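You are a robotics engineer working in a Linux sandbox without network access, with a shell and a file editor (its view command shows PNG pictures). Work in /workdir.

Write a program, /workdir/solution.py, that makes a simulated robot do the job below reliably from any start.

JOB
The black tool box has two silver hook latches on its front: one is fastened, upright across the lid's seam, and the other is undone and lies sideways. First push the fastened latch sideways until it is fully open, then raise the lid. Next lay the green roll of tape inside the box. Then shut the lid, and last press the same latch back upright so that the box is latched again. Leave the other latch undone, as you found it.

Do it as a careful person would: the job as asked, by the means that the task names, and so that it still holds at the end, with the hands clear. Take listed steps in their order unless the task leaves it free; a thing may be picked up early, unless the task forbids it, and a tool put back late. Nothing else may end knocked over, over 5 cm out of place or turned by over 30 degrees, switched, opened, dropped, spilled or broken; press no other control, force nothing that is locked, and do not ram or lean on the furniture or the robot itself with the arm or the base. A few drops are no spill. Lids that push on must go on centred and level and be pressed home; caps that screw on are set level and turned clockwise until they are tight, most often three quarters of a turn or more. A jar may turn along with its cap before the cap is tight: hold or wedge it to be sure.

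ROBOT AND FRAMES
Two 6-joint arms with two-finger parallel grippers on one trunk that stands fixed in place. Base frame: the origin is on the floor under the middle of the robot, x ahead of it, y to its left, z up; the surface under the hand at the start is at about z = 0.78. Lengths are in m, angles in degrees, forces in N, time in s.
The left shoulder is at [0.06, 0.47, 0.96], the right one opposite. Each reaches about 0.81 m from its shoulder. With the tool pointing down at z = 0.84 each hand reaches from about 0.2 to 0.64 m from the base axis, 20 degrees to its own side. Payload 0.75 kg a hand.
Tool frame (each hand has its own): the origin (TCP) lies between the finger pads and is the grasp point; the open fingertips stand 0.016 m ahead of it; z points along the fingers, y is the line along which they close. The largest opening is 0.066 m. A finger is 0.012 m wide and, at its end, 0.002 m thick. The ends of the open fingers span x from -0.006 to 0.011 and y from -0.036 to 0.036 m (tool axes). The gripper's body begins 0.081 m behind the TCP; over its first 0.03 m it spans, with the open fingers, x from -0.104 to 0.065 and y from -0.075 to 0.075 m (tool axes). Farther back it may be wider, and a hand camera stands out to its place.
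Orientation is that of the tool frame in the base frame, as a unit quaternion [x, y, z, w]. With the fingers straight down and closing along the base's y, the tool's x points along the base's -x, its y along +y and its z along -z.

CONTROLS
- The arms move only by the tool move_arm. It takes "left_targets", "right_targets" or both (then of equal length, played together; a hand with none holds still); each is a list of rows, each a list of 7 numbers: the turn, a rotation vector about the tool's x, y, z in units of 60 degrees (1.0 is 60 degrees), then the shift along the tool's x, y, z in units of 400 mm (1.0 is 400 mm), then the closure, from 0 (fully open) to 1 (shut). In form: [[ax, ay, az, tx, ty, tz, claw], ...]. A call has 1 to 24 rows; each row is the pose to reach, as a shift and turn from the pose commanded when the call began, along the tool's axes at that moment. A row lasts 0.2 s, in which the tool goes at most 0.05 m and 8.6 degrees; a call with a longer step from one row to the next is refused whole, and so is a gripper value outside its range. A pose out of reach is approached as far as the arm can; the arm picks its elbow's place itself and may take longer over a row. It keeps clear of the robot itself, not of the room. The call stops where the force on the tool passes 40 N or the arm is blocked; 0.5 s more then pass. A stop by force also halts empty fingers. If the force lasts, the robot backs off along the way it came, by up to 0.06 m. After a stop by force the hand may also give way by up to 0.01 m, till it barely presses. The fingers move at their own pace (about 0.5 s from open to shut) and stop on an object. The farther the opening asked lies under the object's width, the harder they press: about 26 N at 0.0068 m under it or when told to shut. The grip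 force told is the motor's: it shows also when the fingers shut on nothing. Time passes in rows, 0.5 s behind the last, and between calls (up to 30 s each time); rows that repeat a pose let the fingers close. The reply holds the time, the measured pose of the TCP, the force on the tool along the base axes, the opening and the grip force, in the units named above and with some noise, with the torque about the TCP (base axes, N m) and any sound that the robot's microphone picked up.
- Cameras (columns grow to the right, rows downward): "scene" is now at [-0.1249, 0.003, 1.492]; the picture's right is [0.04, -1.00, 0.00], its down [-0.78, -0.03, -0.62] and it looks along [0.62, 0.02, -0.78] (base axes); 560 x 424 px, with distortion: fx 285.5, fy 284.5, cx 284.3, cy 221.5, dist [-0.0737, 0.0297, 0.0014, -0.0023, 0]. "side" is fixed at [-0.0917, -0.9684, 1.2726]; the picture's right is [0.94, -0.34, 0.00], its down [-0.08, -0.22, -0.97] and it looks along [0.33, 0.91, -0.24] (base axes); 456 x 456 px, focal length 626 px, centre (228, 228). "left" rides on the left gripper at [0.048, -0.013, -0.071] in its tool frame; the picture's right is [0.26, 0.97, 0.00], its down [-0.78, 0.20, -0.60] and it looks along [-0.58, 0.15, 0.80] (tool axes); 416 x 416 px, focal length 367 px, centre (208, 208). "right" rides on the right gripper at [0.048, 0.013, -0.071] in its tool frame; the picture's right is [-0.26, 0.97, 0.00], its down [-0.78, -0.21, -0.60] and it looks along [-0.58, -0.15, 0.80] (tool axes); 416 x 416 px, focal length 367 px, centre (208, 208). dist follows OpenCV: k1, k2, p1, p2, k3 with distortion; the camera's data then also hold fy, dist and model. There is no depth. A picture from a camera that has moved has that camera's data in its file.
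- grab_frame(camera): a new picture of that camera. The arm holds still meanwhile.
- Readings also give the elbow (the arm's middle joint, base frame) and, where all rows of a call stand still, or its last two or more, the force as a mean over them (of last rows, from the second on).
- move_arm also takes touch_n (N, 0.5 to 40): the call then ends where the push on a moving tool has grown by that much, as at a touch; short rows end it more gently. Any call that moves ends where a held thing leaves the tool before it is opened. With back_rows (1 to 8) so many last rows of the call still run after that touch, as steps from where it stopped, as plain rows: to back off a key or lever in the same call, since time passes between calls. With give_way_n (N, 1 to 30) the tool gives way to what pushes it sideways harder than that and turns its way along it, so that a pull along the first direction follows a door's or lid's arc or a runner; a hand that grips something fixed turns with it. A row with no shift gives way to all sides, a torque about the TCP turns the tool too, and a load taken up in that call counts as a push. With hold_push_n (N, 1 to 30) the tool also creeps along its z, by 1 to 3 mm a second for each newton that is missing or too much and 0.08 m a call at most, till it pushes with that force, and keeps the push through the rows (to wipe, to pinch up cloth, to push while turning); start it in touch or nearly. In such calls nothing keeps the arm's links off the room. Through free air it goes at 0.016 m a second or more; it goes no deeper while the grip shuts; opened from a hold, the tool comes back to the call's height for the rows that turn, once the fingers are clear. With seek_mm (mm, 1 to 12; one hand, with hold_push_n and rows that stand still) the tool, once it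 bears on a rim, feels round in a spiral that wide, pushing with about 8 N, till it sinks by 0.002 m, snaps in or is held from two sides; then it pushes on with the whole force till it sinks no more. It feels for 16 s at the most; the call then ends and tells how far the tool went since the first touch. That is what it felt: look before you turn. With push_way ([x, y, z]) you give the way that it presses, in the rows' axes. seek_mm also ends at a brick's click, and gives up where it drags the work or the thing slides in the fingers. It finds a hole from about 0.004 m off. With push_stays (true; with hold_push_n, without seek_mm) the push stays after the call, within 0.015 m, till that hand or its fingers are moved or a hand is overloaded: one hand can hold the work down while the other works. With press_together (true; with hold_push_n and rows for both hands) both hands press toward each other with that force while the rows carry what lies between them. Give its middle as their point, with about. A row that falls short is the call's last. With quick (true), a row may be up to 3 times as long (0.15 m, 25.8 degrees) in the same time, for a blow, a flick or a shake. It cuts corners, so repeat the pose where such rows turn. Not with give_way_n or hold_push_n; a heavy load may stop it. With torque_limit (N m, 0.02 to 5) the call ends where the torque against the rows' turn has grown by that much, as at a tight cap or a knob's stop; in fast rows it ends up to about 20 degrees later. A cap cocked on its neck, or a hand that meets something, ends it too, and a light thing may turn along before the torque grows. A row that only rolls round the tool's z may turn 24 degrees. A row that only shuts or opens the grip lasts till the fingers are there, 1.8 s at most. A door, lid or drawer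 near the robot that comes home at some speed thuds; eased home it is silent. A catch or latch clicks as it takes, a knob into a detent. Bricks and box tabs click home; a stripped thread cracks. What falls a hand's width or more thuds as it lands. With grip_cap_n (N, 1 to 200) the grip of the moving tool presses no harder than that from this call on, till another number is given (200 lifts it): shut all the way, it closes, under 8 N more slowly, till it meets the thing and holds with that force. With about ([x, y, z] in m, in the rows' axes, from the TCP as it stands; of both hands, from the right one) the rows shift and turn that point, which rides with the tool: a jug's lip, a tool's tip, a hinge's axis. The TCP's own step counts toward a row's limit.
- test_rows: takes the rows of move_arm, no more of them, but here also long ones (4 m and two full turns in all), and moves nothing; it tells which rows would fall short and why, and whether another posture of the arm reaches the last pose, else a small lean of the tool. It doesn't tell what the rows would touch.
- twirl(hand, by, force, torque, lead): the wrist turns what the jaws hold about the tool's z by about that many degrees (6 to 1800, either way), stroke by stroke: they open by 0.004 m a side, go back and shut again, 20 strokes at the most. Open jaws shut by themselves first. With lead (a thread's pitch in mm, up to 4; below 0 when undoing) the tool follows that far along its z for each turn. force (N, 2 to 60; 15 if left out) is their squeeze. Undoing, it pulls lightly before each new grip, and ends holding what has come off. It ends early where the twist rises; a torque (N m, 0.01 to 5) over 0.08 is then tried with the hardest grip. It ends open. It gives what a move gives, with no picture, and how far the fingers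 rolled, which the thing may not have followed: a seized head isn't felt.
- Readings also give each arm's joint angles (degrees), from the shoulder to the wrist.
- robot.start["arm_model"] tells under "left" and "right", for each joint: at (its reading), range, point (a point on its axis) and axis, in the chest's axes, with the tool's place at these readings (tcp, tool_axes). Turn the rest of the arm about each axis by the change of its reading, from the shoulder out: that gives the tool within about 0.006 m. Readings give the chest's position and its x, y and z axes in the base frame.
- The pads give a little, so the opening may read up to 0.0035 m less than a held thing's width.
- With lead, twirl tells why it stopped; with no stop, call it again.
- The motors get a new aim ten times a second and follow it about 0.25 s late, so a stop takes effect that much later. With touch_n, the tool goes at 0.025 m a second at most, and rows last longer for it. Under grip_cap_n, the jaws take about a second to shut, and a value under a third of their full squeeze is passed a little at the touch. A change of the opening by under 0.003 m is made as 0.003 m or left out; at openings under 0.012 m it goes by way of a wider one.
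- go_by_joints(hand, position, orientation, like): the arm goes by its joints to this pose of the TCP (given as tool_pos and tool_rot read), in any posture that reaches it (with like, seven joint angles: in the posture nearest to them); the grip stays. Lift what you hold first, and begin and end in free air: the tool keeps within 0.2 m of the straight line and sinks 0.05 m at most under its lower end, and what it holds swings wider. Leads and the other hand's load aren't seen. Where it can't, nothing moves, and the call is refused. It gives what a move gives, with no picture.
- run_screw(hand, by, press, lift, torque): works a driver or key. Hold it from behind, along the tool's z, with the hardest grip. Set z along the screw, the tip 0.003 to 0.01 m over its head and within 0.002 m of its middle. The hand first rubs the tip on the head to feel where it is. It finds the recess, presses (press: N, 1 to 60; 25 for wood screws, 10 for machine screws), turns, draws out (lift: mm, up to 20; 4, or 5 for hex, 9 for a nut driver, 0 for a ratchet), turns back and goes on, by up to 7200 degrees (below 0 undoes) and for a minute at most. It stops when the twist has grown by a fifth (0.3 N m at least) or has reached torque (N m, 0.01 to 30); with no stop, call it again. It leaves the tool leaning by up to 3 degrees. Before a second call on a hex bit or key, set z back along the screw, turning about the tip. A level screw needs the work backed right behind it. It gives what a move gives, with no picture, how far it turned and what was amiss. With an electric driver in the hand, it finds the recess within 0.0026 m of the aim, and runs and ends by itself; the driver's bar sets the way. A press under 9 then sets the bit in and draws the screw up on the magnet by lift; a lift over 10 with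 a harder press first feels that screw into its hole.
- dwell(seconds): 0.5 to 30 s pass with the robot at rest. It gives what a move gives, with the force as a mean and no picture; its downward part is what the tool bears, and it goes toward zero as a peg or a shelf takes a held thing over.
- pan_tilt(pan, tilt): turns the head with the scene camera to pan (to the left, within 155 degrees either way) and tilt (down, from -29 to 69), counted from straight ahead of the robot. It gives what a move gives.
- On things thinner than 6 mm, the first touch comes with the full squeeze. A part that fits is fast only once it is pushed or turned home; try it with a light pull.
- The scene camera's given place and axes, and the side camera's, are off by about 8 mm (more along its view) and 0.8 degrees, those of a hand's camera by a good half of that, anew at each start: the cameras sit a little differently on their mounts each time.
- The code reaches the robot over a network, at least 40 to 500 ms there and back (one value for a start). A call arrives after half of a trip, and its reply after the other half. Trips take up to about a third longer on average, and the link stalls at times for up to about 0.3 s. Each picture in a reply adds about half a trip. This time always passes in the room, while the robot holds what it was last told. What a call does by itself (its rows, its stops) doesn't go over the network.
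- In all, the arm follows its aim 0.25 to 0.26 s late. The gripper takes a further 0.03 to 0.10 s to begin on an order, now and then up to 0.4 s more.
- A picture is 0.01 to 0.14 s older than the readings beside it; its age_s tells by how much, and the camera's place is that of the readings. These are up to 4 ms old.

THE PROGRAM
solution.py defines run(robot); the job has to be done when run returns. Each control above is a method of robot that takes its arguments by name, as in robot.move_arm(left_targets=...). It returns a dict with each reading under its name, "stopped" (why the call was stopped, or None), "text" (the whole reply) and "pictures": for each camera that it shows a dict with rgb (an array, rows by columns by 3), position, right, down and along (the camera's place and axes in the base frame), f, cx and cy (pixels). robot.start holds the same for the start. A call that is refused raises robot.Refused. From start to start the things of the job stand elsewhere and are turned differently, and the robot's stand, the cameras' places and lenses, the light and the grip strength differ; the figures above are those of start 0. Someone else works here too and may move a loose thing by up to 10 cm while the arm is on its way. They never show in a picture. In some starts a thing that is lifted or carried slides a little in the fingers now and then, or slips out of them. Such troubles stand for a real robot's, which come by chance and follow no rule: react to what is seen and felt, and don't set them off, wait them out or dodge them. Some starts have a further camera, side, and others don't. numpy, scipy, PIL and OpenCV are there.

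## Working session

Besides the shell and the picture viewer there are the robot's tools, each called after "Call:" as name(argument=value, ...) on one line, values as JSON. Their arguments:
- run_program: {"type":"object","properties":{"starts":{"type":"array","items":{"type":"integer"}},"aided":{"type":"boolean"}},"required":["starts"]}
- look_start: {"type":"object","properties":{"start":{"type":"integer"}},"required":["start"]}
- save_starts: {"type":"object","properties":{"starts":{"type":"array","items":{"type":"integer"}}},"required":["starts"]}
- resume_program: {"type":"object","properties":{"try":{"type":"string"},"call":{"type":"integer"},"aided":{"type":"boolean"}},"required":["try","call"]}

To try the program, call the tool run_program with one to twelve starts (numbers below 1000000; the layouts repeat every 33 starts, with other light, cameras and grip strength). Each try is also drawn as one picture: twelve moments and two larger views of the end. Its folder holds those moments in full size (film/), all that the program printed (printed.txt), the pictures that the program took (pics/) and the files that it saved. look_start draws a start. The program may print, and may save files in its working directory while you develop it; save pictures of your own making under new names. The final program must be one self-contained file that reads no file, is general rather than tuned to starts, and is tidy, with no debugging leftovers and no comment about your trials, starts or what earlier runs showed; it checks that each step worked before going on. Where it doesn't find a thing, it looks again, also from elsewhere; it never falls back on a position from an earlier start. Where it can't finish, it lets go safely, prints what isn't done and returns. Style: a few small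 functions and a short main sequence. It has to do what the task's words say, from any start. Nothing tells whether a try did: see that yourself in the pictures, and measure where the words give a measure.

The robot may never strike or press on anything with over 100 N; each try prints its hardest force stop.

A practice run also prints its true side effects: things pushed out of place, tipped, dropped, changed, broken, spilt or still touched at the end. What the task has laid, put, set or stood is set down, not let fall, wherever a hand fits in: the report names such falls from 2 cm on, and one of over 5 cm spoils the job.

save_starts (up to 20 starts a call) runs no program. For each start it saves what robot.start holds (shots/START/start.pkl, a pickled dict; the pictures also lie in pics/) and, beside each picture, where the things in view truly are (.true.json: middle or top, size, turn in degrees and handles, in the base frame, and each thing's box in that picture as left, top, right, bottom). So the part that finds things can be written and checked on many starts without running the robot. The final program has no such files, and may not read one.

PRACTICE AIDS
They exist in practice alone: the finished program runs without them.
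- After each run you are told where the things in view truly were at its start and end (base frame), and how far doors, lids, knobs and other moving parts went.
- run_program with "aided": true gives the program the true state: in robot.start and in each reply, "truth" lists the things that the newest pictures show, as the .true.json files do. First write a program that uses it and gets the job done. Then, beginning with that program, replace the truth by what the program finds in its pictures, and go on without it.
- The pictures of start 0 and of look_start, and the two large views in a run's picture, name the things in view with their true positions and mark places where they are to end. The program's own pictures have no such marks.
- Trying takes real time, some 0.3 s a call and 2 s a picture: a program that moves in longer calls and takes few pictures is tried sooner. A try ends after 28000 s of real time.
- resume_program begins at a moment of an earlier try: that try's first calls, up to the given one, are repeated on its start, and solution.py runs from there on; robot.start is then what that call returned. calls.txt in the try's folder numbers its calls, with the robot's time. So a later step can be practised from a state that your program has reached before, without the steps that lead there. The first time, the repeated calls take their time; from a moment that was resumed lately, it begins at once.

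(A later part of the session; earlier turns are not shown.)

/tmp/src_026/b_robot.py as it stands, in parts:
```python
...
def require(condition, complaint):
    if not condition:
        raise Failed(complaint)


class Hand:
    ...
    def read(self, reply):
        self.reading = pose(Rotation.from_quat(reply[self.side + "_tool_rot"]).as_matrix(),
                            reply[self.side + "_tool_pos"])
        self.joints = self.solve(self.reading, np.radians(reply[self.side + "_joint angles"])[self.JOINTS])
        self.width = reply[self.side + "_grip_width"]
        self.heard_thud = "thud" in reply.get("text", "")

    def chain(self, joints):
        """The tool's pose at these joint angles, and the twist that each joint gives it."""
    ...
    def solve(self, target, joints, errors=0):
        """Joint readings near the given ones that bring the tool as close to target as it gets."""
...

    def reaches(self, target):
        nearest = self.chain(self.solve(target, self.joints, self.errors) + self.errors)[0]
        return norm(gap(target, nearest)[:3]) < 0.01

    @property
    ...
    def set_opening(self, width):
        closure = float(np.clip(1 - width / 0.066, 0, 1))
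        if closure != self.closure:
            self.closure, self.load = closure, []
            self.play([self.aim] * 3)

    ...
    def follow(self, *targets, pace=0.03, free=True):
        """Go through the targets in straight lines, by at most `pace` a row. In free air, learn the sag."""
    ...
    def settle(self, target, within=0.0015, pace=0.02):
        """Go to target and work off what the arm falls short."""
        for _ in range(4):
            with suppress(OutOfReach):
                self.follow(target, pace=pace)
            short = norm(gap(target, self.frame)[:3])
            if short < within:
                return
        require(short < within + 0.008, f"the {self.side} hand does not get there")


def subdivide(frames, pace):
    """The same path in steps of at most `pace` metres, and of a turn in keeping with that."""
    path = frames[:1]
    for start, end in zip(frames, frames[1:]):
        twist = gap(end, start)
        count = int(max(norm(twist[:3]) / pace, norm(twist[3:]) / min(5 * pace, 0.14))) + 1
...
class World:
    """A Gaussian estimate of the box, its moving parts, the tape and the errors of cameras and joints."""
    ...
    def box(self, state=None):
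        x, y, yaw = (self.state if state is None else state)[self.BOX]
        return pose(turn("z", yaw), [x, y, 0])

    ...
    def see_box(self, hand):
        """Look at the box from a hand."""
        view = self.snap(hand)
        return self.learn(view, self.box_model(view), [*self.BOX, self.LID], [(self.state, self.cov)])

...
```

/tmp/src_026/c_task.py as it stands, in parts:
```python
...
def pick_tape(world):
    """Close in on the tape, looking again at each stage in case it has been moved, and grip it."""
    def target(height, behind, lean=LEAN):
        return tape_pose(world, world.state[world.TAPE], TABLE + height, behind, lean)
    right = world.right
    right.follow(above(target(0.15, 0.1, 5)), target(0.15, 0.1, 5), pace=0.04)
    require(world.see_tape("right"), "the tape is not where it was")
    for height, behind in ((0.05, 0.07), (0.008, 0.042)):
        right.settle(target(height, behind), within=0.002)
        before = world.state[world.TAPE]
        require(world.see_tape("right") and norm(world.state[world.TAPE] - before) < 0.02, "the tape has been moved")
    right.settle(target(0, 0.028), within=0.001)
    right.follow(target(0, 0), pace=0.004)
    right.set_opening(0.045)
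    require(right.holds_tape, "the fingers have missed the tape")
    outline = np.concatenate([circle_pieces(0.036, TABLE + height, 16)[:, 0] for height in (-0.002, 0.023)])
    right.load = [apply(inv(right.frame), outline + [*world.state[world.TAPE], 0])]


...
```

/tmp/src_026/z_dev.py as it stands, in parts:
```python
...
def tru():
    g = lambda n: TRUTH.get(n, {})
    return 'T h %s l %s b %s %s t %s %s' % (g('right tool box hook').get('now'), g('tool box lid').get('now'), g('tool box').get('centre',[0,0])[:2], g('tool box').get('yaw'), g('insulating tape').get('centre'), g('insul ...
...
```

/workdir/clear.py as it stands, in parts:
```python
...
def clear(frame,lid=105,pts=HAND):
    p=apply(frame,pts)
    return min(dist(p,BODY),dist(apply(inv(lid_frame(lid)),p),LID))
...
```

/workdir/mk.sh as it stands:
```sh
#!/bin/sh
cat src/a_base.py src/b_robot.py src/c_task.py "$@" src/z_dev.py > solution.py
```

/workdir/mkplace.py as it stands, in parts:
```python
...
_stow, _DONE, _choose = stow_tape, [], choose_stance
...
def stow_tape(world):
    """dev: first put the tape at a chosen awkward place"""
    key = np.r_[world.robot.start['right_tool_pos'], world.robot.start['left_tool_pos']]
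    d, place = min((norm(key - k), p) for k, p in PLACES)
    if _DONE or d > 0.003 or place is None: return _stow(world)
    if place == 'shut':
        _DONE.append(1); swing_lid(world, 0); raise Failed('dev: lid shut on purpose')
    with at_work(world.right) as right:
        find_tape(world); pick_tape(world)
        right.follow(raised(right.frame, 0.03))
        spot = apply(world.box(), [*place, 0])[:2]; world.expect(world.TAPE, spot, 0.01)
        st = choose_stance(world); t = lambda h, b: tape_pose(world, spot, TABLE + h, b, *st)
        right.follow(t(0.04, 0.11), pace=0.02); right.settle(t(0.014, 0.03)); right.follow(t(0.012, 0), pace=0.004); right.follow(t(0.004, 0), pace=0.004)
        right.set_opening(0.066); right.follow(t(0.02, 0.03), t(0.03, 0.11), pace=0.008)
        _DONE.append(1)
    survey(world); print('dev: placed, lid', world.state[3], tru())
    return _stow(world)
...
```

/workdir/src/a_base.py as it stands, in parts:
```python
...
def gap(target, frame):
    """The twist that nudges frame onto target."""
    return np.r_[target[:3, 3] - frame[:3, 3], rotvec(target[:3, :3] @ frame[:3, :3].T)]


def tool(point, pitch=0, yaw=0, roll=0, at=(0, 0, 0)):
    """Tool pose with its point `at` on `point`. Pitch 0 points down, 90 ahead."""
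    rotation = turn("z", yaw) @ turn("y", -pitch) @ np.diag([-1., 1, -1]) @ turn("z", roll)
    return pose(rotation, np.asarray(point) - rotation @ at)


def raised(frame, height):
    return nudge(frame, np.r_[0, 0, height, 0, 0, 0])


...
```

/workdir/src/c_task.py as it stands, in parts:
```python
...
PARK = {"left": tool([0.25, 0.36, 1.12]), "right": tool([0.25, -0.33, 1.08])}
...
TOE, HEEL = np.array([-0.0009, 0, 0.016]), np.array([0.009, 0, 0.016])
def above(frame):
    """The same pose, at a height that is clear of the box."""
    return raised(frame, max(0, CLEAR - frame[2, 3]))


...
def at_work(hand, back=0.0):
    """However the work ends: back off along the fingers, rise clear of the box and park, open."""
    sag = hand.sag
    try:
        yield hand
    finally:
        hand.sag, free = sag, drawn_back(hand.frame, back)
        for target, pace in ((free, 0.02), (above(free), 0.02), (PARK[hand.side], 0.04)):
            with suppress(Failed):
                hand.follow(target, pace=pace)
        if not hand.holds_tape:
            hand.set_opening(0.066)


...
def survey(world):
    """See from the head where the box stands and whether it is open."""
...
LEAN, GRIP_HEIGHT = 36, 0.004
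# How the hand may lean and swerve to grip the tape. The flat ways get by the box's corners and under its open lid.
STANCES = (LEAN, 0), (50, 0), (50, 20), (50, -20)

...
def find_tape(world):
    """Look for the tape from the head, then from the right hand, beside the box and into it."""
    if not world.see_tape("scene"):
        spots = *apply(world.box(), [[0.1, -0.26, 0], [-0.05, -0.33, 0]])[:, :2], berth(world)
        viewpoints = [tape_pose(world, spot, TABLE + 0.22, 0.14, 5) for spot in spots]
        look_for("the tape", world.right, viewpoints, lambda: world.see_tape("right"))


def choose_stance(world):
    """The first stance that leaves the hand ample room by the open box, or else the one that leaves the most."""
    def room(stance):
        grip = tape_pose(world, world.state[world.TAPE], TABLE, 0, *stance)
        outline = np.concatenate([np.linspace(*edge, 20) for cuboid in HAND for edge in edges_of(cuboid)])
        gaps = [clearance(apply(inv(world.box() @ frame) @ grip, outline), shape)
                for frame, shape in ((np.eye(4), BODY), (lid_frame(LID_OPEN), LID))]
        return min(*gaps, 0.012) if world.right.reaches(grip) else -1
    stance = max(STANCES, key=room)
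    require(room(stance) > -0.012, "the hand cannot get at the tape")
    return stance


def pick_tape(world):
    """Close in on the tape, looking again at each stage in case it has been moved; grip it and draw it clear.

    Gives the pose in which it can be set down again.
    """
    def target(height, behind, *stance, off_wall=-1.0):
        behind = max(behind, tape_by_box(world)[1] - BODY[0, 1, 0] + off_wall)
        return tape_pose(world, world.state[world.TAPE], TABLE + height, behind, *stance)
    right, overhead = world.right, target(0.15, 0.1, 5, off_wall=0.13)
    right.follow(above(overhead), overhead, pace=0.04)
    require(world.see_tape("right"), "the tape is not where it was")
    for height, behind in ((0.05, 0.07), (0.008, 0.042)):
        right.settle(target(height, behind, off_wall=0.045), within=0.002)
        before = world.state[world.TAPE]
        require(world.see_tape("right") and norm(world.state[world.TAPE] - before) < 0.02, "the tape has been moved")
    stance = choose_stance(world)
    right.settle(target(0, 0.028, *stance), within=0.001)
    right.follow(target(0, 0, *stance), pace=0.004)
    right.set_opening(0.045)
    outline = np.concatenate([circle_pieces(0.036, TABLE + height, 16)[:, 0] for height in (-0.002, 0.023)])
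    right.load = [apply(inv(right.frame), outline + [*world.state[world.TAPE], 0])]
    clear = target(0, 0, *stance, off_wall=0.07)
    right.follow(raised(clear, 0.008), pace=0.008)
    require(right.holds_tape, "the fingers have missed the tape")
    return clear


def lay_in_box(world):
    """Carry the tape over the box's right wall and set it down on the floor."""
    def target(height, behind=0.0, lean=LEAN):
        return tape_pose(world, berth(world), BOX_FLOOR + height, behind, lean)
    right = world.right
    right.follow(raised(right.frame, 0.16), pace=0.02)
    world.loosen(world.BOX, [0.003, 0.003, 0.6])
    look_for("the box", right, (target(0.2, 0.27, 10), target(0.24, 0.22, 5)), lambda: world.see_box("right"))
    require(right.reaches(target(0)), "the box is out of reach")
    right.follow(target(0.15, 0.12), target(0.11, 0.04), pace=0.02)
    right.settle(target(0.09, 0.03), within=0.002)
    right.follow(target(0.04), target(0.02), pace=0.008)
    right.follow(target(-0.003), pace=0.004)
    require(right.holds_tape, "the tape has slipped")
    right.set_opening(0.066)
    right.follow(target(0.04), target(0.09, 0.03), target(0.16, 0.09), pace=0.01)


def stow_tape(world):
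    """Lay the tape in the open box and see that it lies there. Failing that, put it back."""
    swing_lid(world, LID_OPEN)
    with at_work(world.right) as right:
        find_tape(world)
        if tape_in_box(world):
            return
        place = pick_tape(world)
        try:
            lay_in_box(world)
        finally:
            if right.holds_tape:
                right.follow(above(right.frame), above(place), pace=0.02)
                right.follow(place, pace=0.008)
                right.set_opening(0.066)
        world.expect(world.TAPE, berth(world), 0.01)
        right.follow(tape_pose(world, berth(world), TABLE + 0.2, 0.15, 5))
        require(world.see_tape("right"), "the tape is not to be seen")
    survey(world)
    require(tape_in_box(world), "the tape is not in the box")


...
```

```bash
cd /workdir && python3 - <<'E'
p='src/b_robot.py'; s=open(p).read()
old='''    def reaches(self, target):
        nearest = self.chain(self.solve(target, self.joints, self.errors) + self.errors)[0]
        return norm(gap(target, nearest)[:3]) < 0.01
'''
new='''    def reaches(self, target, within):
        nearest = self.chain(self.solve(target, self.joints, self.errors) + self.errors)[0]
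        return norm(gap(target, nearest)[:3]) < within
'''
assert old in s; open(p,'w').write(s.replace(old,new))

p='src/c_task.py'; s=open(p).read()
def rep(old,new):
    global s
    assert s.count(old)==1, old
    s=s.replace(old,new)
rep('''        if not hand.holds_tape:
            hand.set_opening(0.066)
''','''        hand.set_opening(0.066)
''')
rep('''# How the hand may lean and swerve to grip the tape. The flat ways get by the box's corners and under its open lid.
STANCES = (LEAN, 0), (50, 0), (50, 20), (50, -20)''','''# How the hand may lean and swerve to grip the tape. The flat ways get by the box's corner and under its open lid.
STANCES = (LEAN, 0), (50, 0), (50, 20)''')
rep('''    """The first stance that leaves the hand ample room by the open box, or else the one that leaves the most."""''',
    '''    """The stance that leaves the hand room by the open box. A later one has to leave clearly more."""''')
rep('''        return min(*gaps, 0.012) if world.right.reaches(grip) else -1
    stance = max(STANCES, key=room)
    require(room(stance) > -0.012, "the hand cannot get at the tape")''','''        return min(*gaps, 0.022) - 0.004 * STANCES.index(stance) if world.right.reaches(grip, 0.008) else -1
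    stance = max(STANCES, key=room)
    require(room(stance) > -0.02, "the hand cannot get at the tape")''')
rep('''    """Close in on the tape, looking again at each stage in case it has been moved; grip it and draw it clear.

    Gives the pose in which it can be set down again.
    """''','''    """Close in on the tape, looking again at each stage in case it has been moved, and grip it.

    Gives a pose on the table from which it can be lifted clear of the box and its lid.
    """''')
rep('''    clear = target(0, 0, *stance, off_wall=0.07)
    right.follow(raised(clear, 0.008), pace=0.008)
    require(right.holds_tape, "the fingers have missed the tape")
    return clear
''','''    return target(0, 0, *stance, off_wall=0.07)
''')
rep('''def lay_in_box(world):
    """Carry the tape over the box's right wall and set it down on the floor."""''','''def lay_in_box(world, start):
    """Carry the tape by way of the start over the box's right wall, and set it down on the floor."""''')
rep('''    right.follow(raised(right.frame, 0.16), pace=0.02)
''','''    with suppress(OutOfReach):
        right.follow(raised(start, 0.008), pace=0.008)
    require(right.holds_tape, "the fingers have missed the tape")
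    right.follow(raised(start, 0.17), pace=0.02)
''')
rep('require(right.reaches(target(0)), "the box is out of reach")','require(right.reaches(target(0), 0.02), "the box is out of reach")')
rep('''        place = pick_tape(world)
        try:
            lay_in_box(world)
        finally:
            if right.holds_tape:
                right.follow(above(right.frame), above(place), pace=0.02)
                right.follow(place, pace=0.008)
                right.set_opening(0.066)
''','''        place = pick_tape(world)
        try:
            lay_in_box(world, place)
        finally:
            if right.holds_tape:
                right.get_by((above(right.frame), 0.02), (above(place), 0.02), (place, 0.008))
                right.set_opening(0.066)
''')
rep('''        for target, pace in ((free, 0.02), (above(free), 0.02), (PARK[hand.side], 0.04)):
            with suppress(Failed):
                hand.follow(target, pace=pace)
''','''        hand.get_by((free, 0.02), (above(free), 0.02), (PARK[hand.side], 0.04))
''')
s=s.replace('get_by','retreat')
open(p,'w').write(s)
p='src/b_robot.py'; s=open(p).read()
rep('''        require(short < within + 0.008, f"the {self.side} hand does not get there")
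''','''        require(short < within + 0.008, f"the {self.side} hand does not get there")

    def retreat(self, *legs):
        """Go along each leg (target, pace) as far as the arm can."""
        for target, pace in legs:
            with suppress(Failed):
                self.follow(target, pace=pace)
''')
open(p,'w').write(s)
E
sed -n '/- the tape$/,/- the job$/p' src/c_task.py
python3 - <<'E'
s=open('/workdir/mkplace.py').read()
s=s.replace("""    with at_work(world.right) as right:
        find_tape(world); pick_tape(world)
        right.follow(raised(right.frame, 0.03))""","""    if place[0] == 'shove':
        _DONE.append(1)
        with at_work(world.right) as right:
            t = lambda y: world.box() @ tool([0, y, 0.84], 50, 90, at=TOE)
            right.follow(above(t(-0.36)), t(-0.3)); world.see_box('right'); right.set_opening(0)
            right.follow(t(-0.215)); right.follow(t(-0.2 + place[1]), pace=0.004); right.follow(t(-0.28))
        survey(world); print('dev: shoved', tru())
        return _stow(world)
    with at_work(world.right) as right:
        find_tape(world); right.follow(raised(pick_tape(world), 0.008), pace=0.008)
        right.follow(raised(right.frame, 0.03))""")
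s=s.replace("right.follow(t(0.04, 0.11), pace=0.02); right.settle(t(0.014, 0.03))","right.follow(t(0.05, 0.09), pace=0.02); right.settle(t(0.014, 0.03))")
s=s.replace("    if place == 'shut':","""    if place == 'blind':
        _DONE.append(1); see = World.see_box; World.see_box = lambda *a: False
        try: return _stow(world)
        finally: World.see_box = see
    if place == 'shut':""")
open('/workdir/mkplace.py','w').write(s)
E
python3 mkplace.py "{13:('shove',0.02), 22:('shove',0.025), 8:('shove',0.035), 10:('shove',0.035), 6:(-0.135,-0.215), 14:(-0.14,-0.21), 29:(0.17,-0.19), 62:(0.15,-0.205), 95:(0.1,-0.236), 19:(0.13,-0.225), 16:'blind', 128:'blind'}" && ./mk.sh src/y_place.py && python3 -c "import solution"
```

```text
# ---------------------------------------------------------------- the tape

LEAN, GRIP_HEIGHT = 36, 0.004
# How the hand may lean and swerve to grip the tape. The flat ways get by the box's corner and under its open lid.
STANCES = (LEAN, 0), (50, 0), (50, 20)


def tape_pose(world, spot, level, behind=0.0, lean=LEAN, swerve=0):
    """The right hand, pointing along the box, round a tape that lies at this spot, or some way behind it."""
    yaw = world.state[world.BOX[2]] + 90 + swerve
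    return tool(np.r_[spot, level + GRIP_HEIGHT] + turn("z", yaw) @ [0.003 - behind, 0, 0], lean, yaw, at=HEEL)


def tape_by_box(world):
    """Where the tape lies in the box's frame."""
    return apply(inv(world.box()), [*world.state[world.TAPE], 0])[:2]


def tape_in_box(world):
    return (np.abs(tape_by_box(world)) < BODY[0, :2, 1]).all()


def berth(world):
    """Where the tape is to lie: as near the right arm as leaves room for the hand."""
    return apply(world.box(), [-0.01, -0.056, 0])[:2]


def find_tape(world):
    """Look for the tape from the head, then from the right hand, beside the box and into it."""
    if not world.see_tape("scene"):
        spots = *apply(world.box(), [[0.1, -0.26, 0], [-0.05, -0.33, 0]])[:, :2], berth(world)
        viewpoints = [tape_pose(world, spot, TABLE + 0.22, 0.14, 5) for spot in spots]
        look_for("the tape", world.right, viewpoints, lambda: world.see_tape("right"))


def choose_stance(world):
    """The stance that leaves the hand room by the open box. A later one has to leave clearly more."""
    def room(stance):
        grip = tape_pose(world, world.state[world.TAPE], TABLE, 0, *stance)
        outline = np.concatenate([np.linspace(*edge, 20) for cuboid in HAND for edge in edges_of(cuboid)])
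        gaps = [clearance(apply(inv(world.box() @ frame) @ grip, outline), shape)
                for frame, shape in ((np.eye(4), BODY), (lid_frame(LID_OPEN), LID))]
        return min(*gaps, 0.022) - 0.004 * STANCES.index(stance) if world.right.reaches(grip, 0.008) else -1
    stance = max(STANCES, key=room)
    require(room(stance) > -0.02, "the hand cannot get at the tape")
    return stance


def pick_tape(world):
    """Close in on the tape, looking again at each stage in case it has been moved, and grip it.

    Gives a pose on the table from which it can be lifted clear of the box and its lid.
    """
    def target(height, behind, *stance, off_wall=-1.0):
        behind = max(behind, tape_by_box(world)[1] - BODY[0, 1, 0] + off_wall)
        return tape_pose(world, world.state[world.TAPE], TABLE + height, behind, *stance)
    right, overhead = world.right, target(0.15, 0.1, 5, off_wall=0.13)
    right.follow(above(overhead), overhead, pace=0.04)
    require(world.see_tape("right"), "the tape is not where it was")
    for height, behind in ((0.05, 0.07), (0.008, 0.042)):
        right.settle(target(height, behind, off_wall=0.045), within=0.002)
        before = world.state[world.TAPE]
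        require(world.see_tape("right") and norm(world.state[world.TAPE] - before) < 0.02, "the tape has been moved")
    stance = choose_stance(world)
    right.settle(target(0, 0.028, *stance), within=0.001)
    right.follow(target(0, 0, *stance), pace=0.004)
    right.set_opening(0.045)
    outline = np.concatenate([circle_pieces(0.036, TABLE + height, 16)[:, 0] for height in (-0.002, 0.023)])
    right.load = [apply(inv(right.frame), outline + [*world.state[world.TAPE], 0])]
    return target(0, 0, *stance, off_wall=0.07)


def lay_in_box(world, start):
    """Carry the tape by way of the start over the box's right wall, and set it down on the floor."""
    def target(height, behind=0.0, lean=LEAN):
        return tape_pose(world, berth(world), BOX_FLOOR + height, behind, lean)
    right = world.right
    with suppress(OutOfReach):
        right.follow(raised(start, 0.008), pace=0.008)
    require(right.holds_tape, "the fingers have missed the tape")
    right.follow(raised(start, 0.17), pace=0.02)
    world.loosen(world.BOX, [0.003, 0.003, 0.6])
    look_for("the box", right, (target(0.2, 0.27, 10), target(0.24, 0.22, 5)), lambda: world.see_box("right"))
    require(right.reaches(target(0), 0.02), "the box is out of reach")
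    right.follow(target(0.15, 0.12), target(0.11, 0.04), pace=0.02)
    right.settle(target(0.09, 0.03), within=0.002)
    right.follow(target(0.04), target(0.02), pace=0.008)
    right.follow(target(-0.003), pace=0.004)
    require(right.holds_tape, "the tape has slipped")
    right.set_opening(0.066)
    right.follow(target(0.04), target(0.09, 0.03), target(0.16, 0.09), pace=0.01)


def stow_tape(world):
    """Lay the tape in the open box and see that it lies there. Failing that, put it back."""
    swing_lid(world, LID_OPEN)
    with at_work(world.right) as right:
        find_tape(world)
        if tape_in_box(world):
            return
        place = pick_tape(world)
        try:
            lay_in_box(world, place)
        finally:
            if right.holds_tape:
                right.retreat((above(right.frame), 0.02), (above(place), 0.02), (place, 0.008))
                right.set_opening(0.066)
        world.expect(world.TAPE, berth(world), 0.01)
        right.follow(tape_pose(world, berth(world), TABLE + 0.2, 0.15, 5))
        require(world.see_tape("right"), "the tape is not to be seen")
    survey(world)
    require(tape_in_box(world), "the tape is not in the box")


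# ---------------------------------------------------------------- the job
```

Call:
run_program(starts=[13,22,8,10,6,14,29,62,95,19,16,128], aided=true)

```text
start 13: the program ran to its end; ended at 379 s after 189 calls; force stops 1, the hardest at 40 N; side effects: none; picture: runs/031_start13/film.png
truly, at the start (base frame, m): right tool box hook middle [0.263, 0.117, 0.905], turned to 0.0 degrees (shut 0.0, open 90.0); tool box lid middle [0.385, 0.221, 0.947], turned to -0.0 degrees (shut 0.0, open 105.0); insulating tape middle [0.459, -0.141, 0.789], turned -94.0 degrees; left tool box hook middle [0.288, 0.321, 0.874], turned to 90.0 degrees (shut 0.0, open 90.0); tool box middle [0.387, 0.221, 0.841], turned -97.0 degrees; steel parts dish middle [0.62, 0.33, 0.801], turned -90.0 degrees; tin of nuts middle [0.585, 0.45, 0.8], turned -90.0 degrees; stick of solder middle [0.64, 0.22, 0.782], turned -84.0 degrees
truly, at the end (base frame, m): right tool box hook middle [0.261, 0.132, 0.905], turned to 0.0 degrees (shut 0.0, open 90.0); tool box lid middle [0.386, 0.234, 0.947], turned to -0.0 degrees (shut 0.0, open 105.0); insulating tape middle [0.364, 0.173, 0.793], turned -95.0 degrees; left tool box hook middle [0.29, 0.336, 0.875], turned to 90.0 degrees (shut 0.0, open 90.0); tool box middle [0.387, 0.234, 0.841], turned -98.0 degrees
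truly, parts that move: right tool box hook turns from 0 (shut) to 90 (open) degrees: 0 at the start, 0 to 90 on the way, 0 at the end; tool box lid turns from 0 (shut) to 105 (open) degrees: -0 at the start, -0 to 105 on the way, -0 at the end; left tool box hook turns from 0 (shut) to 90 (open) degrees: 90 at the start, 90 to 90 on the way, 90 at the end; amplifier treble knob turns from -135 (shut) to 135 (open) degrees: -0 at the start, -0 to -0 on the way, -0 at the end; amplifier bass knob turns from -135 (shut) to 135 (open) degrees: -0 at the start, -0 to -0 on the way, -0 at the end; amplifier volume knob turns from -135 (shut) to 135 (open) degrees: -0 at the start, -0 to -0 on the way, -0 at the end; test bulb switch turns from -11 (shut) to 11 (open) degrees: -11 at the start, -11 to -11 on the way, -11 at the end
dev: shoved T h 90.0 l 105.0 b [0.39, 0.238] -98.0 t [0.459, -0.141, 0.789] 0
stance (36, 0) tape by box [ 120. -370.]
   !! 112 move_arm ['stopped in row 14 (right hand): the force on the tool passed its limit at 40 N (the readings are from after the stop); the commanded pose is now the measured one']
stow_tape, try 1: stopped in row 14 (right hand): the force on the tool passed its limit at 40 N (the readings are from after the stop); the commanded pose is now the measured one
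Done: the tape is in the box, and the box is shut and latched.
calls 189 time 379.3 low matches [(65, 0.7), (67, 0.61), (136, 0.7), (138, 0.67)]

start 22: the program ran to its end; ended at 322 s after 184 calls; force stops 0; side effects: none; picture: runs/031_start22/film.png
truly, at the start (base frame, m): right tool box hook middle [0.239, 0.097, 0.905], turned to 0.0 degrees (shut 0.0, open 90.0); tool box lid middle [0.337, 0.224, 0.947], turned to -0.0 degrees (shut 0.0, open 105.0); insulating tape middle [0.255, -0.066, 0.789], turned 53.0 degrees; left tool box hook middle [0.221, 0.302, 0.875], turned to 90.0 degrees (shut 0.0, open 90.0); tool box middle [0.339, 0.224, 0.841], turned -85.0 degrees
truly, at the end (base frame, m): right tool box hook middle [0.234, 0.12, 0.905], turned to 0.0 degrees (shut 0.0, open 90.0); tool box lid middle [0.337, 0.244, 0.947], turned to -0.0 degrees (shut 0.0, open 105.0); insulating tape middle [0.331, 0.183, 0.793], turned 50.0 degrees; left tool box hook middle [0.223, 0.325, 0.875], turned to 90.0 degrees (shut 0.0, open 90.0); tool box middle [0.339, 0.244, 0.841], turned -87.0 degrees
truly, parts that move: right tool box hook turns from 0 (shut) to 90 (open) degrees: 0 at the start, 0 to 90 on the way, 0 at the end; tool box lid turns from 0 (shut) to 105 (open) degrees: -0 at the start, -0 to 105 on the way, -0 at the end; left tool box hook turns from 0 (shut) to 90 (open) degrees: 90 at the start, 90 to 90 on the way, 90 at the end; amplifier treble knob turns from -135 (shut) to 135 (open) degrees: -0 at the start, -0 to -0 on the way, -0 at the end; amplifier bass knob turns from -135 (shut) to 135 (open) degrees: -0 at the start, -0 to -0 on the way, -0 at the end; amplifier volume knob turns from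 -135 (shut) to 135 (open) degrees: -0 at the start, -0 to -0 on the way, -0 at the end; test bulb switch turns from -11 (shut) to 11 (open) degrees: -11 at the start, -11 to -11 on the way, -11 at the end
dev: shoved T h 90.0 l 105.0 b [0.338, 0.241] -86.0 t [0.255, -0.066, 0.789] 0
stance (36, 0) tape by box [-105. -303.]
Done: the tape is in the box, and the box is shut and latched.
calls 184 time 321.4 low matches [(67, 0.56), (132, 0.71), (134, 0.71)]

start 8: the program ran to its end; ended at 323 s after 182 calls; force stops 0; side effects: none; picture: runs/031_start8/film.png
truly, at the start (base frame, m): right tool box hook middle [0.242, 0.08, 0.905], turned to 0.0 degrees (shut 0.0, open 90.0); tool box lid middle [0.34, 0.208, 0.947], turned to -0.0 degrees (shut 0.0, open 105.0); insulating tape middle [0.279, -0.27, 0.789], turned 165.0 degrees; left tool box hook middle [0.224, 0.285, 0.875], turned to 90.0 degrees (shut 0.0, open 90.0); tool box middle [0.342, 0.208, 0.841], turned -85.0 degrees; steel parts dish middle [0.57, 0.28, 0.801], turned -90.0 degrees; spare heating element middle [0.578, 0.109, 0.793], turned 60.0 degrees; tin of nuts middle [0.535, 0.4, 0.8], turned -90.0 degrees
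truly, at the end (base frame, m): right tool box hook middle [0.237, 0.119, 0.905], turned to 0.0 degrees (shut 0.0, open 90.0); tool box lid middle [0.339, 0.243, 0.947], turned to -0.0 degrees (shut 0.0, open 105.0); insulating tape middle [0.329, 0.188, 0.793], turned 165.0 degrees; left tool box hook middle [0.226, 0.325, 0.875], turned to 90.0 degrees (shut 0.0, open 90.0); tool box middle [0.341, 0.243, 0.841], turned -87.0 degrees
truly, parts that move: right tool box hook turns from 0 (shut) to 90 (open) degrees: 0 at the start, 0 to 90 on the way, 0 at the end; tool box lid turns from 0 (shut) to 105 (open) degrees: -0 at the start, -0 to 105 on the way, -0 at the end; left tool box hook turns from 0 (shut) to 90 (open) degrees: 90 at the start, 90 to 90 on the way, 90 at the end; amplifier bass knob turns from -135 (shut) to 135 (open) degrees: -0 at the start, -0 to -0 on the way, -0 at the end; amplifier treble knob turns from -135 (shut) to 135 (open) degrees: -0 at the start, -0 to -0 on the way, -0 at the end; amplifier volume knob turns from -135 (shut) to 135 (open) degrees: -0 at the start, -0 to -0 on the way, -0 at the end; test bulb switch turns from -11 (shut) to 11 (open) degrees: -11 at the start, -11 to -11 on the way, -11 at the end
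dev: shoved T h 90.0 l 105.0 b [0.34, 0.241] -86.0 t [0.279, -0.27, 0.789] 0
stance (36, 0) tape by box [ -89. -509.]
Done: the tape is in the box, and the box is shut and latched.
calls 182 time 322.6 low matches [(67, 0.49), (125, 0.65), (131, 0.72)]

start 10: the program ran to its end; ended at 399 s after 191 calls; force stops 0; side effects: none; picture: runs/031_start10/film.png
truly, at the start (base frame, m): right tool box hook middle [0.329, 0.031, 0.905], turned to 0.0 degrees (shut 0.0, open 90.0); tool box lid middle [0.438, 0.15, 0.947], turned to -0.0 degrees (shut 0.0, open 105.0); insulating tape middle [0.469, -0.216, 0.789], turned -126.0 degrees; left tool box hook middle [0.329, 0.237, 0.875], turned to 90.0 degrees (shut 0.0, open 90.0); tool box middle [0.44, 0.15, 0.841], turned -90.0 degrees
truly, at the end (base frame, m): right tool box hook middle [0.326, 0.072, 0.905], turned to 0.0 degrees (shut 0.0, open 90.0); tool box lid middle [0.439, 0.187, 0.947], turned to -0.0 degrees (shut 0.0, open 105.0); insulating tape middle [0.428, 0.129, 0.793], turned -128.0 degrees; left tool box hook middle [0.333, 0.278, 0.875], turned to 90.0 degrees (shut 0.0, open 90.0); tool box middle [0.441, 0.187, 0.841], turned -92.0 degrees
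truly, parts that move: right tool box hook turns from 0 (shut) to 90 (open) degrees: 0 at the start, 0 to 90 on the way, 0 at the end; tool box lid turns from 0 (shut) to 105 (open) degrees: -0 at the start, -0 to 105 on the way, -0 at the end; left tool box hook turns from 0 (shut) to 90 (open) degrees: 90 at the start, 90 to 90 on the way, 90 at the end; amplifier treble knob turns from -135 (shut) to 135 (open) degrees: -0 at the start, -0 to -0 on the way, -0 at the end; amplifier bass knob turns from -135 (shut) to 135 (open) degrees: -0 at the start, -0 to -0 on the way, -0 at the end; amplifier volume knob turns from -135 (shut) to 135 (open) degrees: -0 at the start, -0 to -0 on the way, -0 at the end; test bulb switch turns from -11 (shut) to 11 (open) degrees: -11 at the start, -11 to -11 on the way, -11 at the end
dev: shoved T h 90.0 l 105.0 b [0.441, 0.184] -91.0 t [0.469, -0.216, 0.789] 0
stance (36, 0) tape by box [  36. -401.]
Done: the tape is in the box, and the box is shut and latched.
calls 191 time 398.5 low matches [(66, 0.68), (68, 0.51), (140, 0.7), (142, 0.69)]

start 6: the program ran to its end; ended at 373 s after 210 calls; force stops 0; side effects: none; picture: runs/031_start6/film.png
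truly, at the start (base frame, m): right tool box hook middle [0.279, -0.018, 0.905], turned to 0.0 degrees (shut 0.0, open 90.0); tool box lid middle [0.388, 0.1, 0.947], turned to -0.0 degrees (shut 0.0, open 105.0); insulating tape middle [0.306, -0.148, 0.789], turned -83.0 degrees; left tool box hook middle [0.279, 0.188, 0.875], turned to 90.0 degrees (shut 0.0, open 90.0); tool box middle [0.39, 0.1, 0.841], turned -90.0 degrees; spare heating element middle [0.578, 0.059, 0.793], turned 60.0 degrees
truly, at the end (base frame, m): right tool box hook middle [0.278, -0.017, 0.905], turned to 0.0 degrees (shut 0.0, open 90.0); tool box lid middle [0.39, 0.099, 0.947], turned to -0.0 degrees (shut 0.0, open 105.0); insulating tape middle [0.382, 0.05, 0.793], turned -80.0 degrees; left tool box hook middle [0.282, 0.189, 0.875], turned to 90.0 degrees (shut 0.0, open 90.0); tool box middle [0.391, 0.099, 0.841], turned -91.0 degrees
truly, parts that move: right tool box hook turns from 0 (shut) to 90 (open) degrees: 0 at the start, 0 to 90 on the way, 0 at the end; tool box lid turns from 0 (shut) to 105 (open) degrees: -0 at the start, -0 to 105 on the way, -0 at the end; left tool box hook turns from 0 (shut) to 90 (open) degrees: 90 at the start, 90 to 90 on the way, 90 at the end; amplifier treble knob turns from -135 (shut) to 135 (open) degrees: -0 at the start, -0 to -0 on the way, -0 at the end; amplifier bass knob turns from -135 (shut) to 135 (open) degrees: -0 at the start, -0 to -0 on the way, -0 at the end; amplifier volume knob turns from -135 (shut) to 135 (open) degrees: -0 at the start, -0 to -0 on the way, -0 at the end; test bulb switch turns from -11 (shut) to 11 (open) degrees: -11 at the start, -11 to -11 on the way, -11 at the end
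stance (36, 0) tape by box [ -78. -252.]
stance (36, 0) tape by box [-135. -215.]
dev: placed, lid 103.82571749209298 T h 90.0 l 105.0 b [0.39, 0.099] -90.0 t [0.248, -0.107, 0.789] 0
stance (36, 0) tape by box [-139. -216.]
Done: the tape is in the box, and the box is shut and latched.
calls 210 time 372.8 low matches [(30, np.float64(0.68)), (67, 0.61), (69, 0.57), (150, 0.72), (161, 0.68)]

start 14: the program ran to its end; ended at 346 s after 205 calls; force stops 0; side effects: none; picture: runs/031_start14/film.png
truly, at the start (base frame, m): right tool box hook middle [0.279, 0.031, 0.905], turned to 0.0 degrees (shut 0.0, open 90.0); tool box lid middle [0.388, 0.15, 0.947], turned to -0.0 degrees (shut 0.0, open 105.0); insulating tape middle [0.306, -0.137, 0.789], turned -114.0 degrees; left tool box hook middle [0.279, 0.237, 0.875], turned to 90.0 degrees (shut 0.0, open 90.0); tool box middle [0.39, 0.15, 0.841], turned -90.0 degrees; steel parts dish middle [0.57, 0.28, 0.801], turned -90.0 degrees
truly, at the end (base frame, m): right tool box hook middle [0.279, 0.036, 0.905], turned to 0.0 degrees (shut 0.0, open 90.0); tool box lid middle [0.39, 0.153, 0.947], turned to -0.0 degrees (shut 0.0, open 105.0); insulating tape middle [0.38, 0.101, 0.793], turned -110.0 degrees; left tool box hook middle [0.282, 0.242, 0.875], turned to 90.0 degrees (shut 0.0, open 90.0); tool box middle [0.391, 0.153, 0.841], turned -91.0 degrees; tin of nuts middle [0.535, 0.4, 0.8], turned -90.0 degrees
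truly, parts that move: right tool box hook turns from 0 (shut) to 90 (open) degrees: 0 at the start, 0 to 90 on the way, 0 at the end; tool box lid turns from 0 (shut) to 105 (open) degrees: -0 at the start, -0 to 105 on the way, -0 at the end; left tool box hook turns from 0 (shut) to 90 (open) degrees: 90 at the start, 90 to 90 on the way, 90 at the end; amplifier treble knob turns from -135 (shut) to 135 (open) degrees: -0 at the start, -0 to -0 on the way, -0 at the end; amplifier bass knob turns from -135 (shut) to 135 (open) degrees: -0 at the start, -0 to -0 on the way, -0 at the end; amplifier volume knob turns from -135 (shut) to 135 (open) degrees: -0 at the start, -0 to -0 on the way, -0 at the end; test bulb switch turns from -11 (shut) to 11 (open) degrees: -11 at the start, -11 to -11 on the way, -11 at the end
stow_tape, try 1: the tape has been moved
stance (36, 0) tape by box [-130. -379.]
stance (36, 0) tape by box [-140. -210.]
dev: placed, lid 104.49786038254463 T h 90.0 l 105.0 b [0.391, 0.152] -90.0 t [0.242, -0.057, 0.789] 0
stance (36, 0) tape by box [-147. -215.]
Done: the tape is in the box, and the box is shut and latched.
calls 205 time 346.4 low matches [(65, 0.62), (67, 0.53), (148, 0.69), (154, 0.7), (156, 0.66)]

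start 29: the program ran to its end; ended at 335 s after 203 calls; force stops 0; side effects: none; picture: runs/031_start29/film.png
truly, at the start (base frame, m): right tool box hook middle [0.228, -0.005, 0.905], turned to 0.0 degrees (shut 0.0, open 90.0); tool box lid middle [0.344, 0.106, 0.947], turned to -0.0 degrees (shut 0.0, open 105.0); insulating tape middle [0.499, -0.183, 0.789], turned 17.0 degrees; left tool box hook middle [0.241, 0.2, 0.875], turned to 90.0 degrees (shut 0.0, open 90.0); tool box middle [0.346, 0.106, 0.841], turned -94.0 degrees
truly, at the end (base frame, m): right tool box hook middle [0.227, -0.003, 0.905], turned to 0.0 degrees (shut 0.0, open 90.0); tool box lid middle [0.345, 0.107, 0.947], turned to -0.0 degrees (shut 0.0, open 105.0); insulating tape middle [0.33, 0.061, 0.793], turned 13.0 degrees; left tool box hook middle [0.242, 0.202, 0.875], turned to 90.0 degrees (shut 0.0, open 90.0); tool box middle [0.346, 0.107, 0.841], turned -94.0 degrees
truly, parts that move: right tool box hook turns from 0 (shut) to 90 (open) degrees: 0 at the start, 0 to 90 on the way, 0 at the end; tool box lid turns from 0 (shut) to 105 (open) degrees: -0 at the start, -0 to 105 on the way, -0 at the end; left tool box hook turns from 0 (shut) to 90 (open) degrees: 90 at the start, 90 to 90 on the way, 90 at the end; amplifier volume knob turns from -135 (shut) to 135 (open) degrees: -0 at the start, -0 to -0 on the way, -0 at the end; amplifier bass knob turns from -135 (shut) to 135 (open) degrees: -0 at the start, -0 to -0 on the way, -0 at the end; test bulb switch turns from -11 (shut) to 11 (open) degrees: -11 at the start, -11 to -11 on the way, -11 at the end; amplifier treble knob turns from -135 (shut) to 135 (open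) degrees: -0 at the start, -0 to -0 on the way, -0 at the end; test board main switch turns from -8 (shut) to 8 (open) degrees: -8 at the start, -8 to -8 on the way, -8 at the end
stance (36, 0) tape by box [ 171. -282.]
stance (50, 0) tape by box [ 170. -190.]
dev: placed, lid 104.51356103799094 T h 90.0 l 105.0 b [0.345, 0.106] -94.0 t [0.505, -0.09, 0.789] 0
stance (50, 0) tape by box [ 171. -190.]
Done: the tape is in the box, and the box is shut and latched.
calls 203 time 335.5 low matches [(57, 0.69), (67, 0.54), (152, 0.71)]

start 62: the program ran to its end; ended at 399 s after 202 calls; force stops 0; side effects: none; picture: runs/031_start62/film.png
truly, at the start (base frame, m): right tool box hook middle [0.228, -0.005, 0.905], turned to 0.0 degrees (shut 0.0, open 90.0); tool box lid middle [0.344, 0.106, 0.947], turned to -0.0 degrees (shut 0.0, open 105.0); insulating tape middle [0.499, -0.183, 0.789], turned 16.0 degrees; left tool box hook middle [0.241, 0.2, 0.875], turned to 90.0 degrees (shut 0.0, open 90.0); tool box middle [0.346, 0.106, 0.841], turned -94.0 degrees
truly, at the end (base frame, m): right tool box hook middle [0.227, -0.003, 0.905], turned to 0.0 degrees (shut 0.0, open 90.0); tool box lid middle [0.345, 0.107, 0.947], turned to -0.0 degrees (shut 0.0, open 105.0); insulating tape middle [0.331, 0.058, 0.793], turned 12.0 degrees; left tool box hook middle [0.243, 0.202, 0.875], turned to 90.0 degrees (shut 0.0, open 90.0); tool box middle [0.346, 0.107, 0.841], turned -94.0 degrees
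truly, parts that move: right tool box hook turns from 0 (shut) to 90 (open) degrees: 0 at the start, 0 to 90 on the way, 0 at the end; tool box lid turns from 0 (shut) to 105 (open) degrees: -0 at the start, -0 to 105 on the way, -0 at the end; left tool box hook turns from 0 (shut) to 90 (open) degrees: 90 at the start, 90 to 90 on the way, 90 at the end; amplifier volume knob turns from -135 (shut) to 135 (open) degrees: -0 at the start, -0 to -0 on the way, -0 at the end; amplifier bass knob turns from -135 (shut) to 135 (open) degrees: -0 at the start, -0 to -0 on the way, -0 at the end; test bulb switch turns from -11 (shut) to 11 (open) degrees: -11 at the start, -11 to -11 on the way, -11 at the end; amplifier treble knob turns from -135 (shut) to 135 (open) degrees: -0 at the start, -0 to -0 on the way, -0 at the end
stance (36, 0) tape by box [ 172. -282.]
stance (50, 0) tape by box [ 150. -205.]
dev: placed, lid 104.61145962217878 T h 90.0 l 105.0 b [0.345, 0.106] -94.0 t [0.48, -0.102, 0.789] 0
stance (50, 0) tape by box [ 147. -204.]
Done: the tape is in the box, and the box is shut and latched.
calls 202 time 399.2 low matches [(67, 0.65)]

start 95: the program ran to its end; ended at 358 s after 203 calls; force stops 0; side effects: none; picture: runs/031_start95/film.png
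truly, at the start (base frame, m): right tool box hook middle [0.228, -0.005, 0.905], turned to 0.0 degrees (shut 0.0, open 90.0); tool box lid middle [0.344, 0.106, 0.947], turned to -0.0 degrees (shut 0.0, open 105.0); insulating tape middle [0.499, -0.183, 0.789], turned 17.0 degrees; left tool box hook middle [0.241, 0.2, 0.875], turned to 90.0 degrees (shut 0.0, open 90.0); tool box middle [0.346, 0.106, 0.841], turned -94.0 degrees
truly, at the end (base frame, m): right tool box hook middle [0.227, -0.003, 0.905], turned to 0.0 degrees (shut 0.0, open 90.0); tool box lid middle [0.345, 0.108, 0.947], turned to -0.0 degrees (shut 0.0, open 105.0); insulating tape middle [0.331, 0.057, 0.793], turned 18.0 degrees; left tool box hook middle [0.242, 0.203, 0.875], turned to 90.0 degrees (shut 0.0, open 90.0); tool box middle [0.347, 0.107, 0.841], turned -94.0 degrees
truly, parts that move: right tool box hook turns from 0 (shut) to 90 (open) degrees: 0 at the start, 0 to 90 on the way, 0 at the end; tool box lid turns from 0 (shut) to 105 (open) degrees: -0 at the start, -0 to 105 on the way, -0 at the end; left tool box hook turns from 0 (shut) to 90 (open) degrees: 90 at the start, 90 to 90 on the way, 90 at the end; amplifier volume knob turns from -135 (shut) to 135 (open) degrees: -0 at the start, -0 to -0 on the way, -0 at the end; amplifier bass knob turns from -135 (shut) to 135 (open) degrees: -0 at the start, -0 to -0 on the way, -0 at the end; test bulb switch turns from -11 (shut) to 11 (open) degrees: -11 at the start, -11 to -11 on the way, -11 at the end; amplifier treble knob turns from -135 (shut) to 135 (open) degrees: -0 at the start, -0 to -0 on the way, -0 at the end
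stance (36, 0) tape by box [ 170. -284.]
stance (50, 0) tape by box [ 100. -236.]
dev: placed, lid 105.57819276252398 T h 90.0 l 105.0 b [0.346, 0.106] -94.0 t [0.43, -0.138, 0.789] 0
stance (36, 0) tape by box [  98. -242.]
Done: the tape is in the box, and the box is shut and latched.
calls 203 time 358.3 low matches [(69, 0.64), (71, 0.53), (152, 0.71)]

start 19: the program ran to its end; ended at 373 s after 209 calls; force stops 0; side effects: none; picture: runs/031_start19/film.png
truly, at the start (base frame, m): right tool box hook middle [0.218, -0.041, 0.905], turned to 0.0 degrees (shut 0.0, open 90.0); tool box lid middle [0.343, 0.06, 0.947], turned to -0.0 degrees (shut 0.0, open 105.0); insulating tape middle [0.377, -0.223, 0.789], turned 94.0 degrees; left tool box hook middle [0.248, 0.163, 0.875], turned to 90.0 degrees (shut 0.0, open 90.0); tool box middle [0.345, 0.06, 0.841], turned -98.0 degrees
truly, at the end (base frame, m): right tool box hook middle [0.218, -0.038, 0.905], turned to 0.0 degrees (shut 0.0, open 90.0); tool box lid middle [0.344, 0.062, 0.947], turned to -0.0 degrees (shut 0.0, open 105.0); insulating tape middle [0.323, 0.019, 0.793], turned 95.0 degrees; left tool box hook middle [0.25, 0.165, 0.875], turned to 90.0 degrees (shut 0.0, open 90.0); tin of nuts middle [0.535, 0.35, 0.8], turned -90.0 degrees; tool box middle [0.346, 0.062, 0.841], turned -99.0 degrees
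truly, parts that move: right tool box hook turns from 0 (shut) to 90 (open) degrees: 0 at the start, 0 to 90 on the way, 0 at the end; tool box lid turns from 0 (shut) to 105 (open) degrees: -0 at the start, -0 to 105 on the way, -0 at the end; left tool box hook turns from 0 (shut) to 90 (open) degrees: 90 at the start, 90 to 90 on the way, 90 at the end; amplifier treble knob turns from -135 (shut) to 135 (open) degrees: -0 at the start, -0 to -0 on the way, -0 at the end; amplifier bass knob turns from -135 (shut) to 135 (open) degrees: -0 at the start, -0 to -0 on the way, -0 at the end; amplifier volume knob turns from -135 (shut) to 135 (open) degrees: -0 at the start, -0 to -0 on the way, -0 at the end; test bulb switch turns from -11 (shut) to 11 (open) degrees: -11 at the start, -11 to -11 on the way, -11 at the end
stow_tape, try 1: the tape has been moved
stance (36, 0) tape by box [   5. -287.]
stance (50, 0) tape by box [ 130. -225.]
dev: placed, lid 104.9590388189319 T h 90.0 l 105.0 b [0.344, 0.06] -98.0 t [0.438, -0.178, 0.789] 0
stance (50, 0) tape by box [ 128. -224.]
Done: the tape is in the box, and the box is shut and latched.
calls 209 time 373.3 low matches [(65, 0.65), (67, 0.58), (155, 0.71), (157, 0.64), (159, 0.67)]

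start 16: the program ran to its end; ended at 377 s after 206 calls; force stops 0; side effects: none; picture: runs/031_start16/film.png
truly, at the start (base frame, m): right tool box hook middle [0.279, 0.031, 0.905], turned to 0.0 degrees (shut 0.0, open 90.0); tool box lid middle [0.388, 0.15, 0.947], turned to -0.0 degrees (shut 0.0, open 105.0); insulating tape middle [0.4, -0.124, 0.789], turned 3.0 degrees; left tool box hook middle [0.279, 0.237, 0.875], turned to 90.0 degrees (shut 0.0, open 90.0); tool box middle [0.39, 0.15, 0.841], turned -90.0 degrees; spare heating element middle [0.578, 0.109, 0.793], turned 60.0 degrees; steel parts dish middle [0.57, 0.28, 0.801], turned -90.0 degrees; stick of solder middle [0.59, 0.17, 0.782], turned -84.0 degrees; soldering iron rest middle [0.569, -0.03, 0.8], turned -90.0 degrees; new pointed soldering bit middle [0.586, 0.05, 0.783], turned -90.0 degrees
truly, at the end (base frame, m): right tool box hook middle [0.278, 0.034, 0.905], turned to 0.0 degrees (shut 0.0, open 90.0); tool box lid middle [0.389, 0.151, 0.947], turned to -0.0 degrees (shut 0.0, open 105.0); insulating tape middle [0.375, 0.103, 0.793], turned 13.0 degrees; left tool box hook middle [0.281, 0.24, 0.875], turned to 90.0 degrees (shut 0.0, open 90.0); tool box middle [0.391, 0.151, 0.841], turned -91.0 degrees
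truly, parts that move: right tool box hook turns from 0 (shut) to 90 (open) degrees: 0 at the start, 0 to 90 on the way, 0 at the end; tool box lid turns from 0 (shut) to 105 (open) degrees: -0 at the start, -0 to 105 on the way, -0 at the end; left tool box hook turns from 0 (shut) to 90 (open) degrees: 90 at the start, 90 to 90 on the way, 90 at the end; amplifier treble knob turns from -135 (shut) to 135 (open) degrees: -0 at the start, -0 to -0 on the way, -0 at the end; amplifier bass knob turns from -135 (shut) to 135 (open) degrees: -0 at the start, -0 to -0 on the way, -0 at the end; amplifier volume knob turns from -135 (shut) to 135 (open) degrees: -0 at the start, -0 to -0 on the way, -0 at the end; test bulb switch turns from -11 (shut) to 11 (open) degrees: -11 at the start, -11 to -11 on the way, -11 at the end
stance (36, 0) tape by box [  14. -279.]
stow_tape, try 1: the box is not to be seen
stance (36, 0) tape by box [   6. -275.]
Done: the tape is in the box, and the box is shut and latched.
calls 206 time 376.8 low matches [(63, 0.71), (65, 0.64), (155, 0.71)]

start 128: the program ran to its end; ended at 426 s after 209 calls; force stops 0; side effects: none; picture: runs/031_start128/film.png
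truly, at the start (base frame, m): right tool box hook middle [0.228, -0.005, 0.905], turned to 0.0 degrees (shut 0.0, open 90.0); tool box lid middle [0.344, 0.106, 0.947], turned to -0.0 degrees (shut 0.0, open 105.0); insulating tape middle [0.499, -0.183, 0.789], turned 17.0 degrees; left tool box hook middle [0.241, 0.2, 0.875], turned to 90.0 degrees (shut 0.0, open 90.0); tool box middle [0.346, 0.106, 0.841], turned -94.0 degrees
truly, at the end (base frame, m): right tool box hook middle [0.227, -0.004, 0.905], turned to 0.0 degrees (shut 0.0, open 90.0); tool box lid middle [0.345, 0.107, 0.947], turned to -0.0 degrees (shut 0.0, open 105.0); insulating tape middle [0.333, 0.053, 0.793], turned 16.0 degrees; left tool box hook middle [0.242, 0.202, 0.875], turned to 90.0 degrees (shut 0.0, open 90.0); tool box middle [0.346, 0.107, 0.841], turned -94.0 degrees
truly, parts that move: right tool box hook turns from 0 (shut) to 90 (open) degrees: 0 at the start, 0 to 90 on the way, 0 at the end; tool box lid turns from 0 (shut) to 105 (open) degrees: -0 at the start, -0 to 105 on the way, -0 at the end; left tool box hook turns from 0 (shut) to 90 (open) degrees: 90 at the start, 90 to 90 on the way, 90 at the end; amplifier volume knob turns from -135 (shut) to 135 (open) degrees: -0 at the start, -0 to -0 on the way, -0 at the end; amplifier bass knob turns from -135 (shut) to 135 (open) degrees: -0 at the start, -0 to -0 on the way, -0 at the end; amplifier treble knob turns from -135 (shut) to 135 (open) degrees: -0 at the start, -0 to -0 on the way, -0 at the end
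stance (36, 0) tape by box [ 175. -279.]
stow_tape, try 1: the box is not to be seen
stance (36, 0) tape by box [ 168. -276.]
Done: the tape is in the box, and the box is shut and latched.
calls 209 time 425.5 low matches [(69, 0.68), (71, 0.57)]
```

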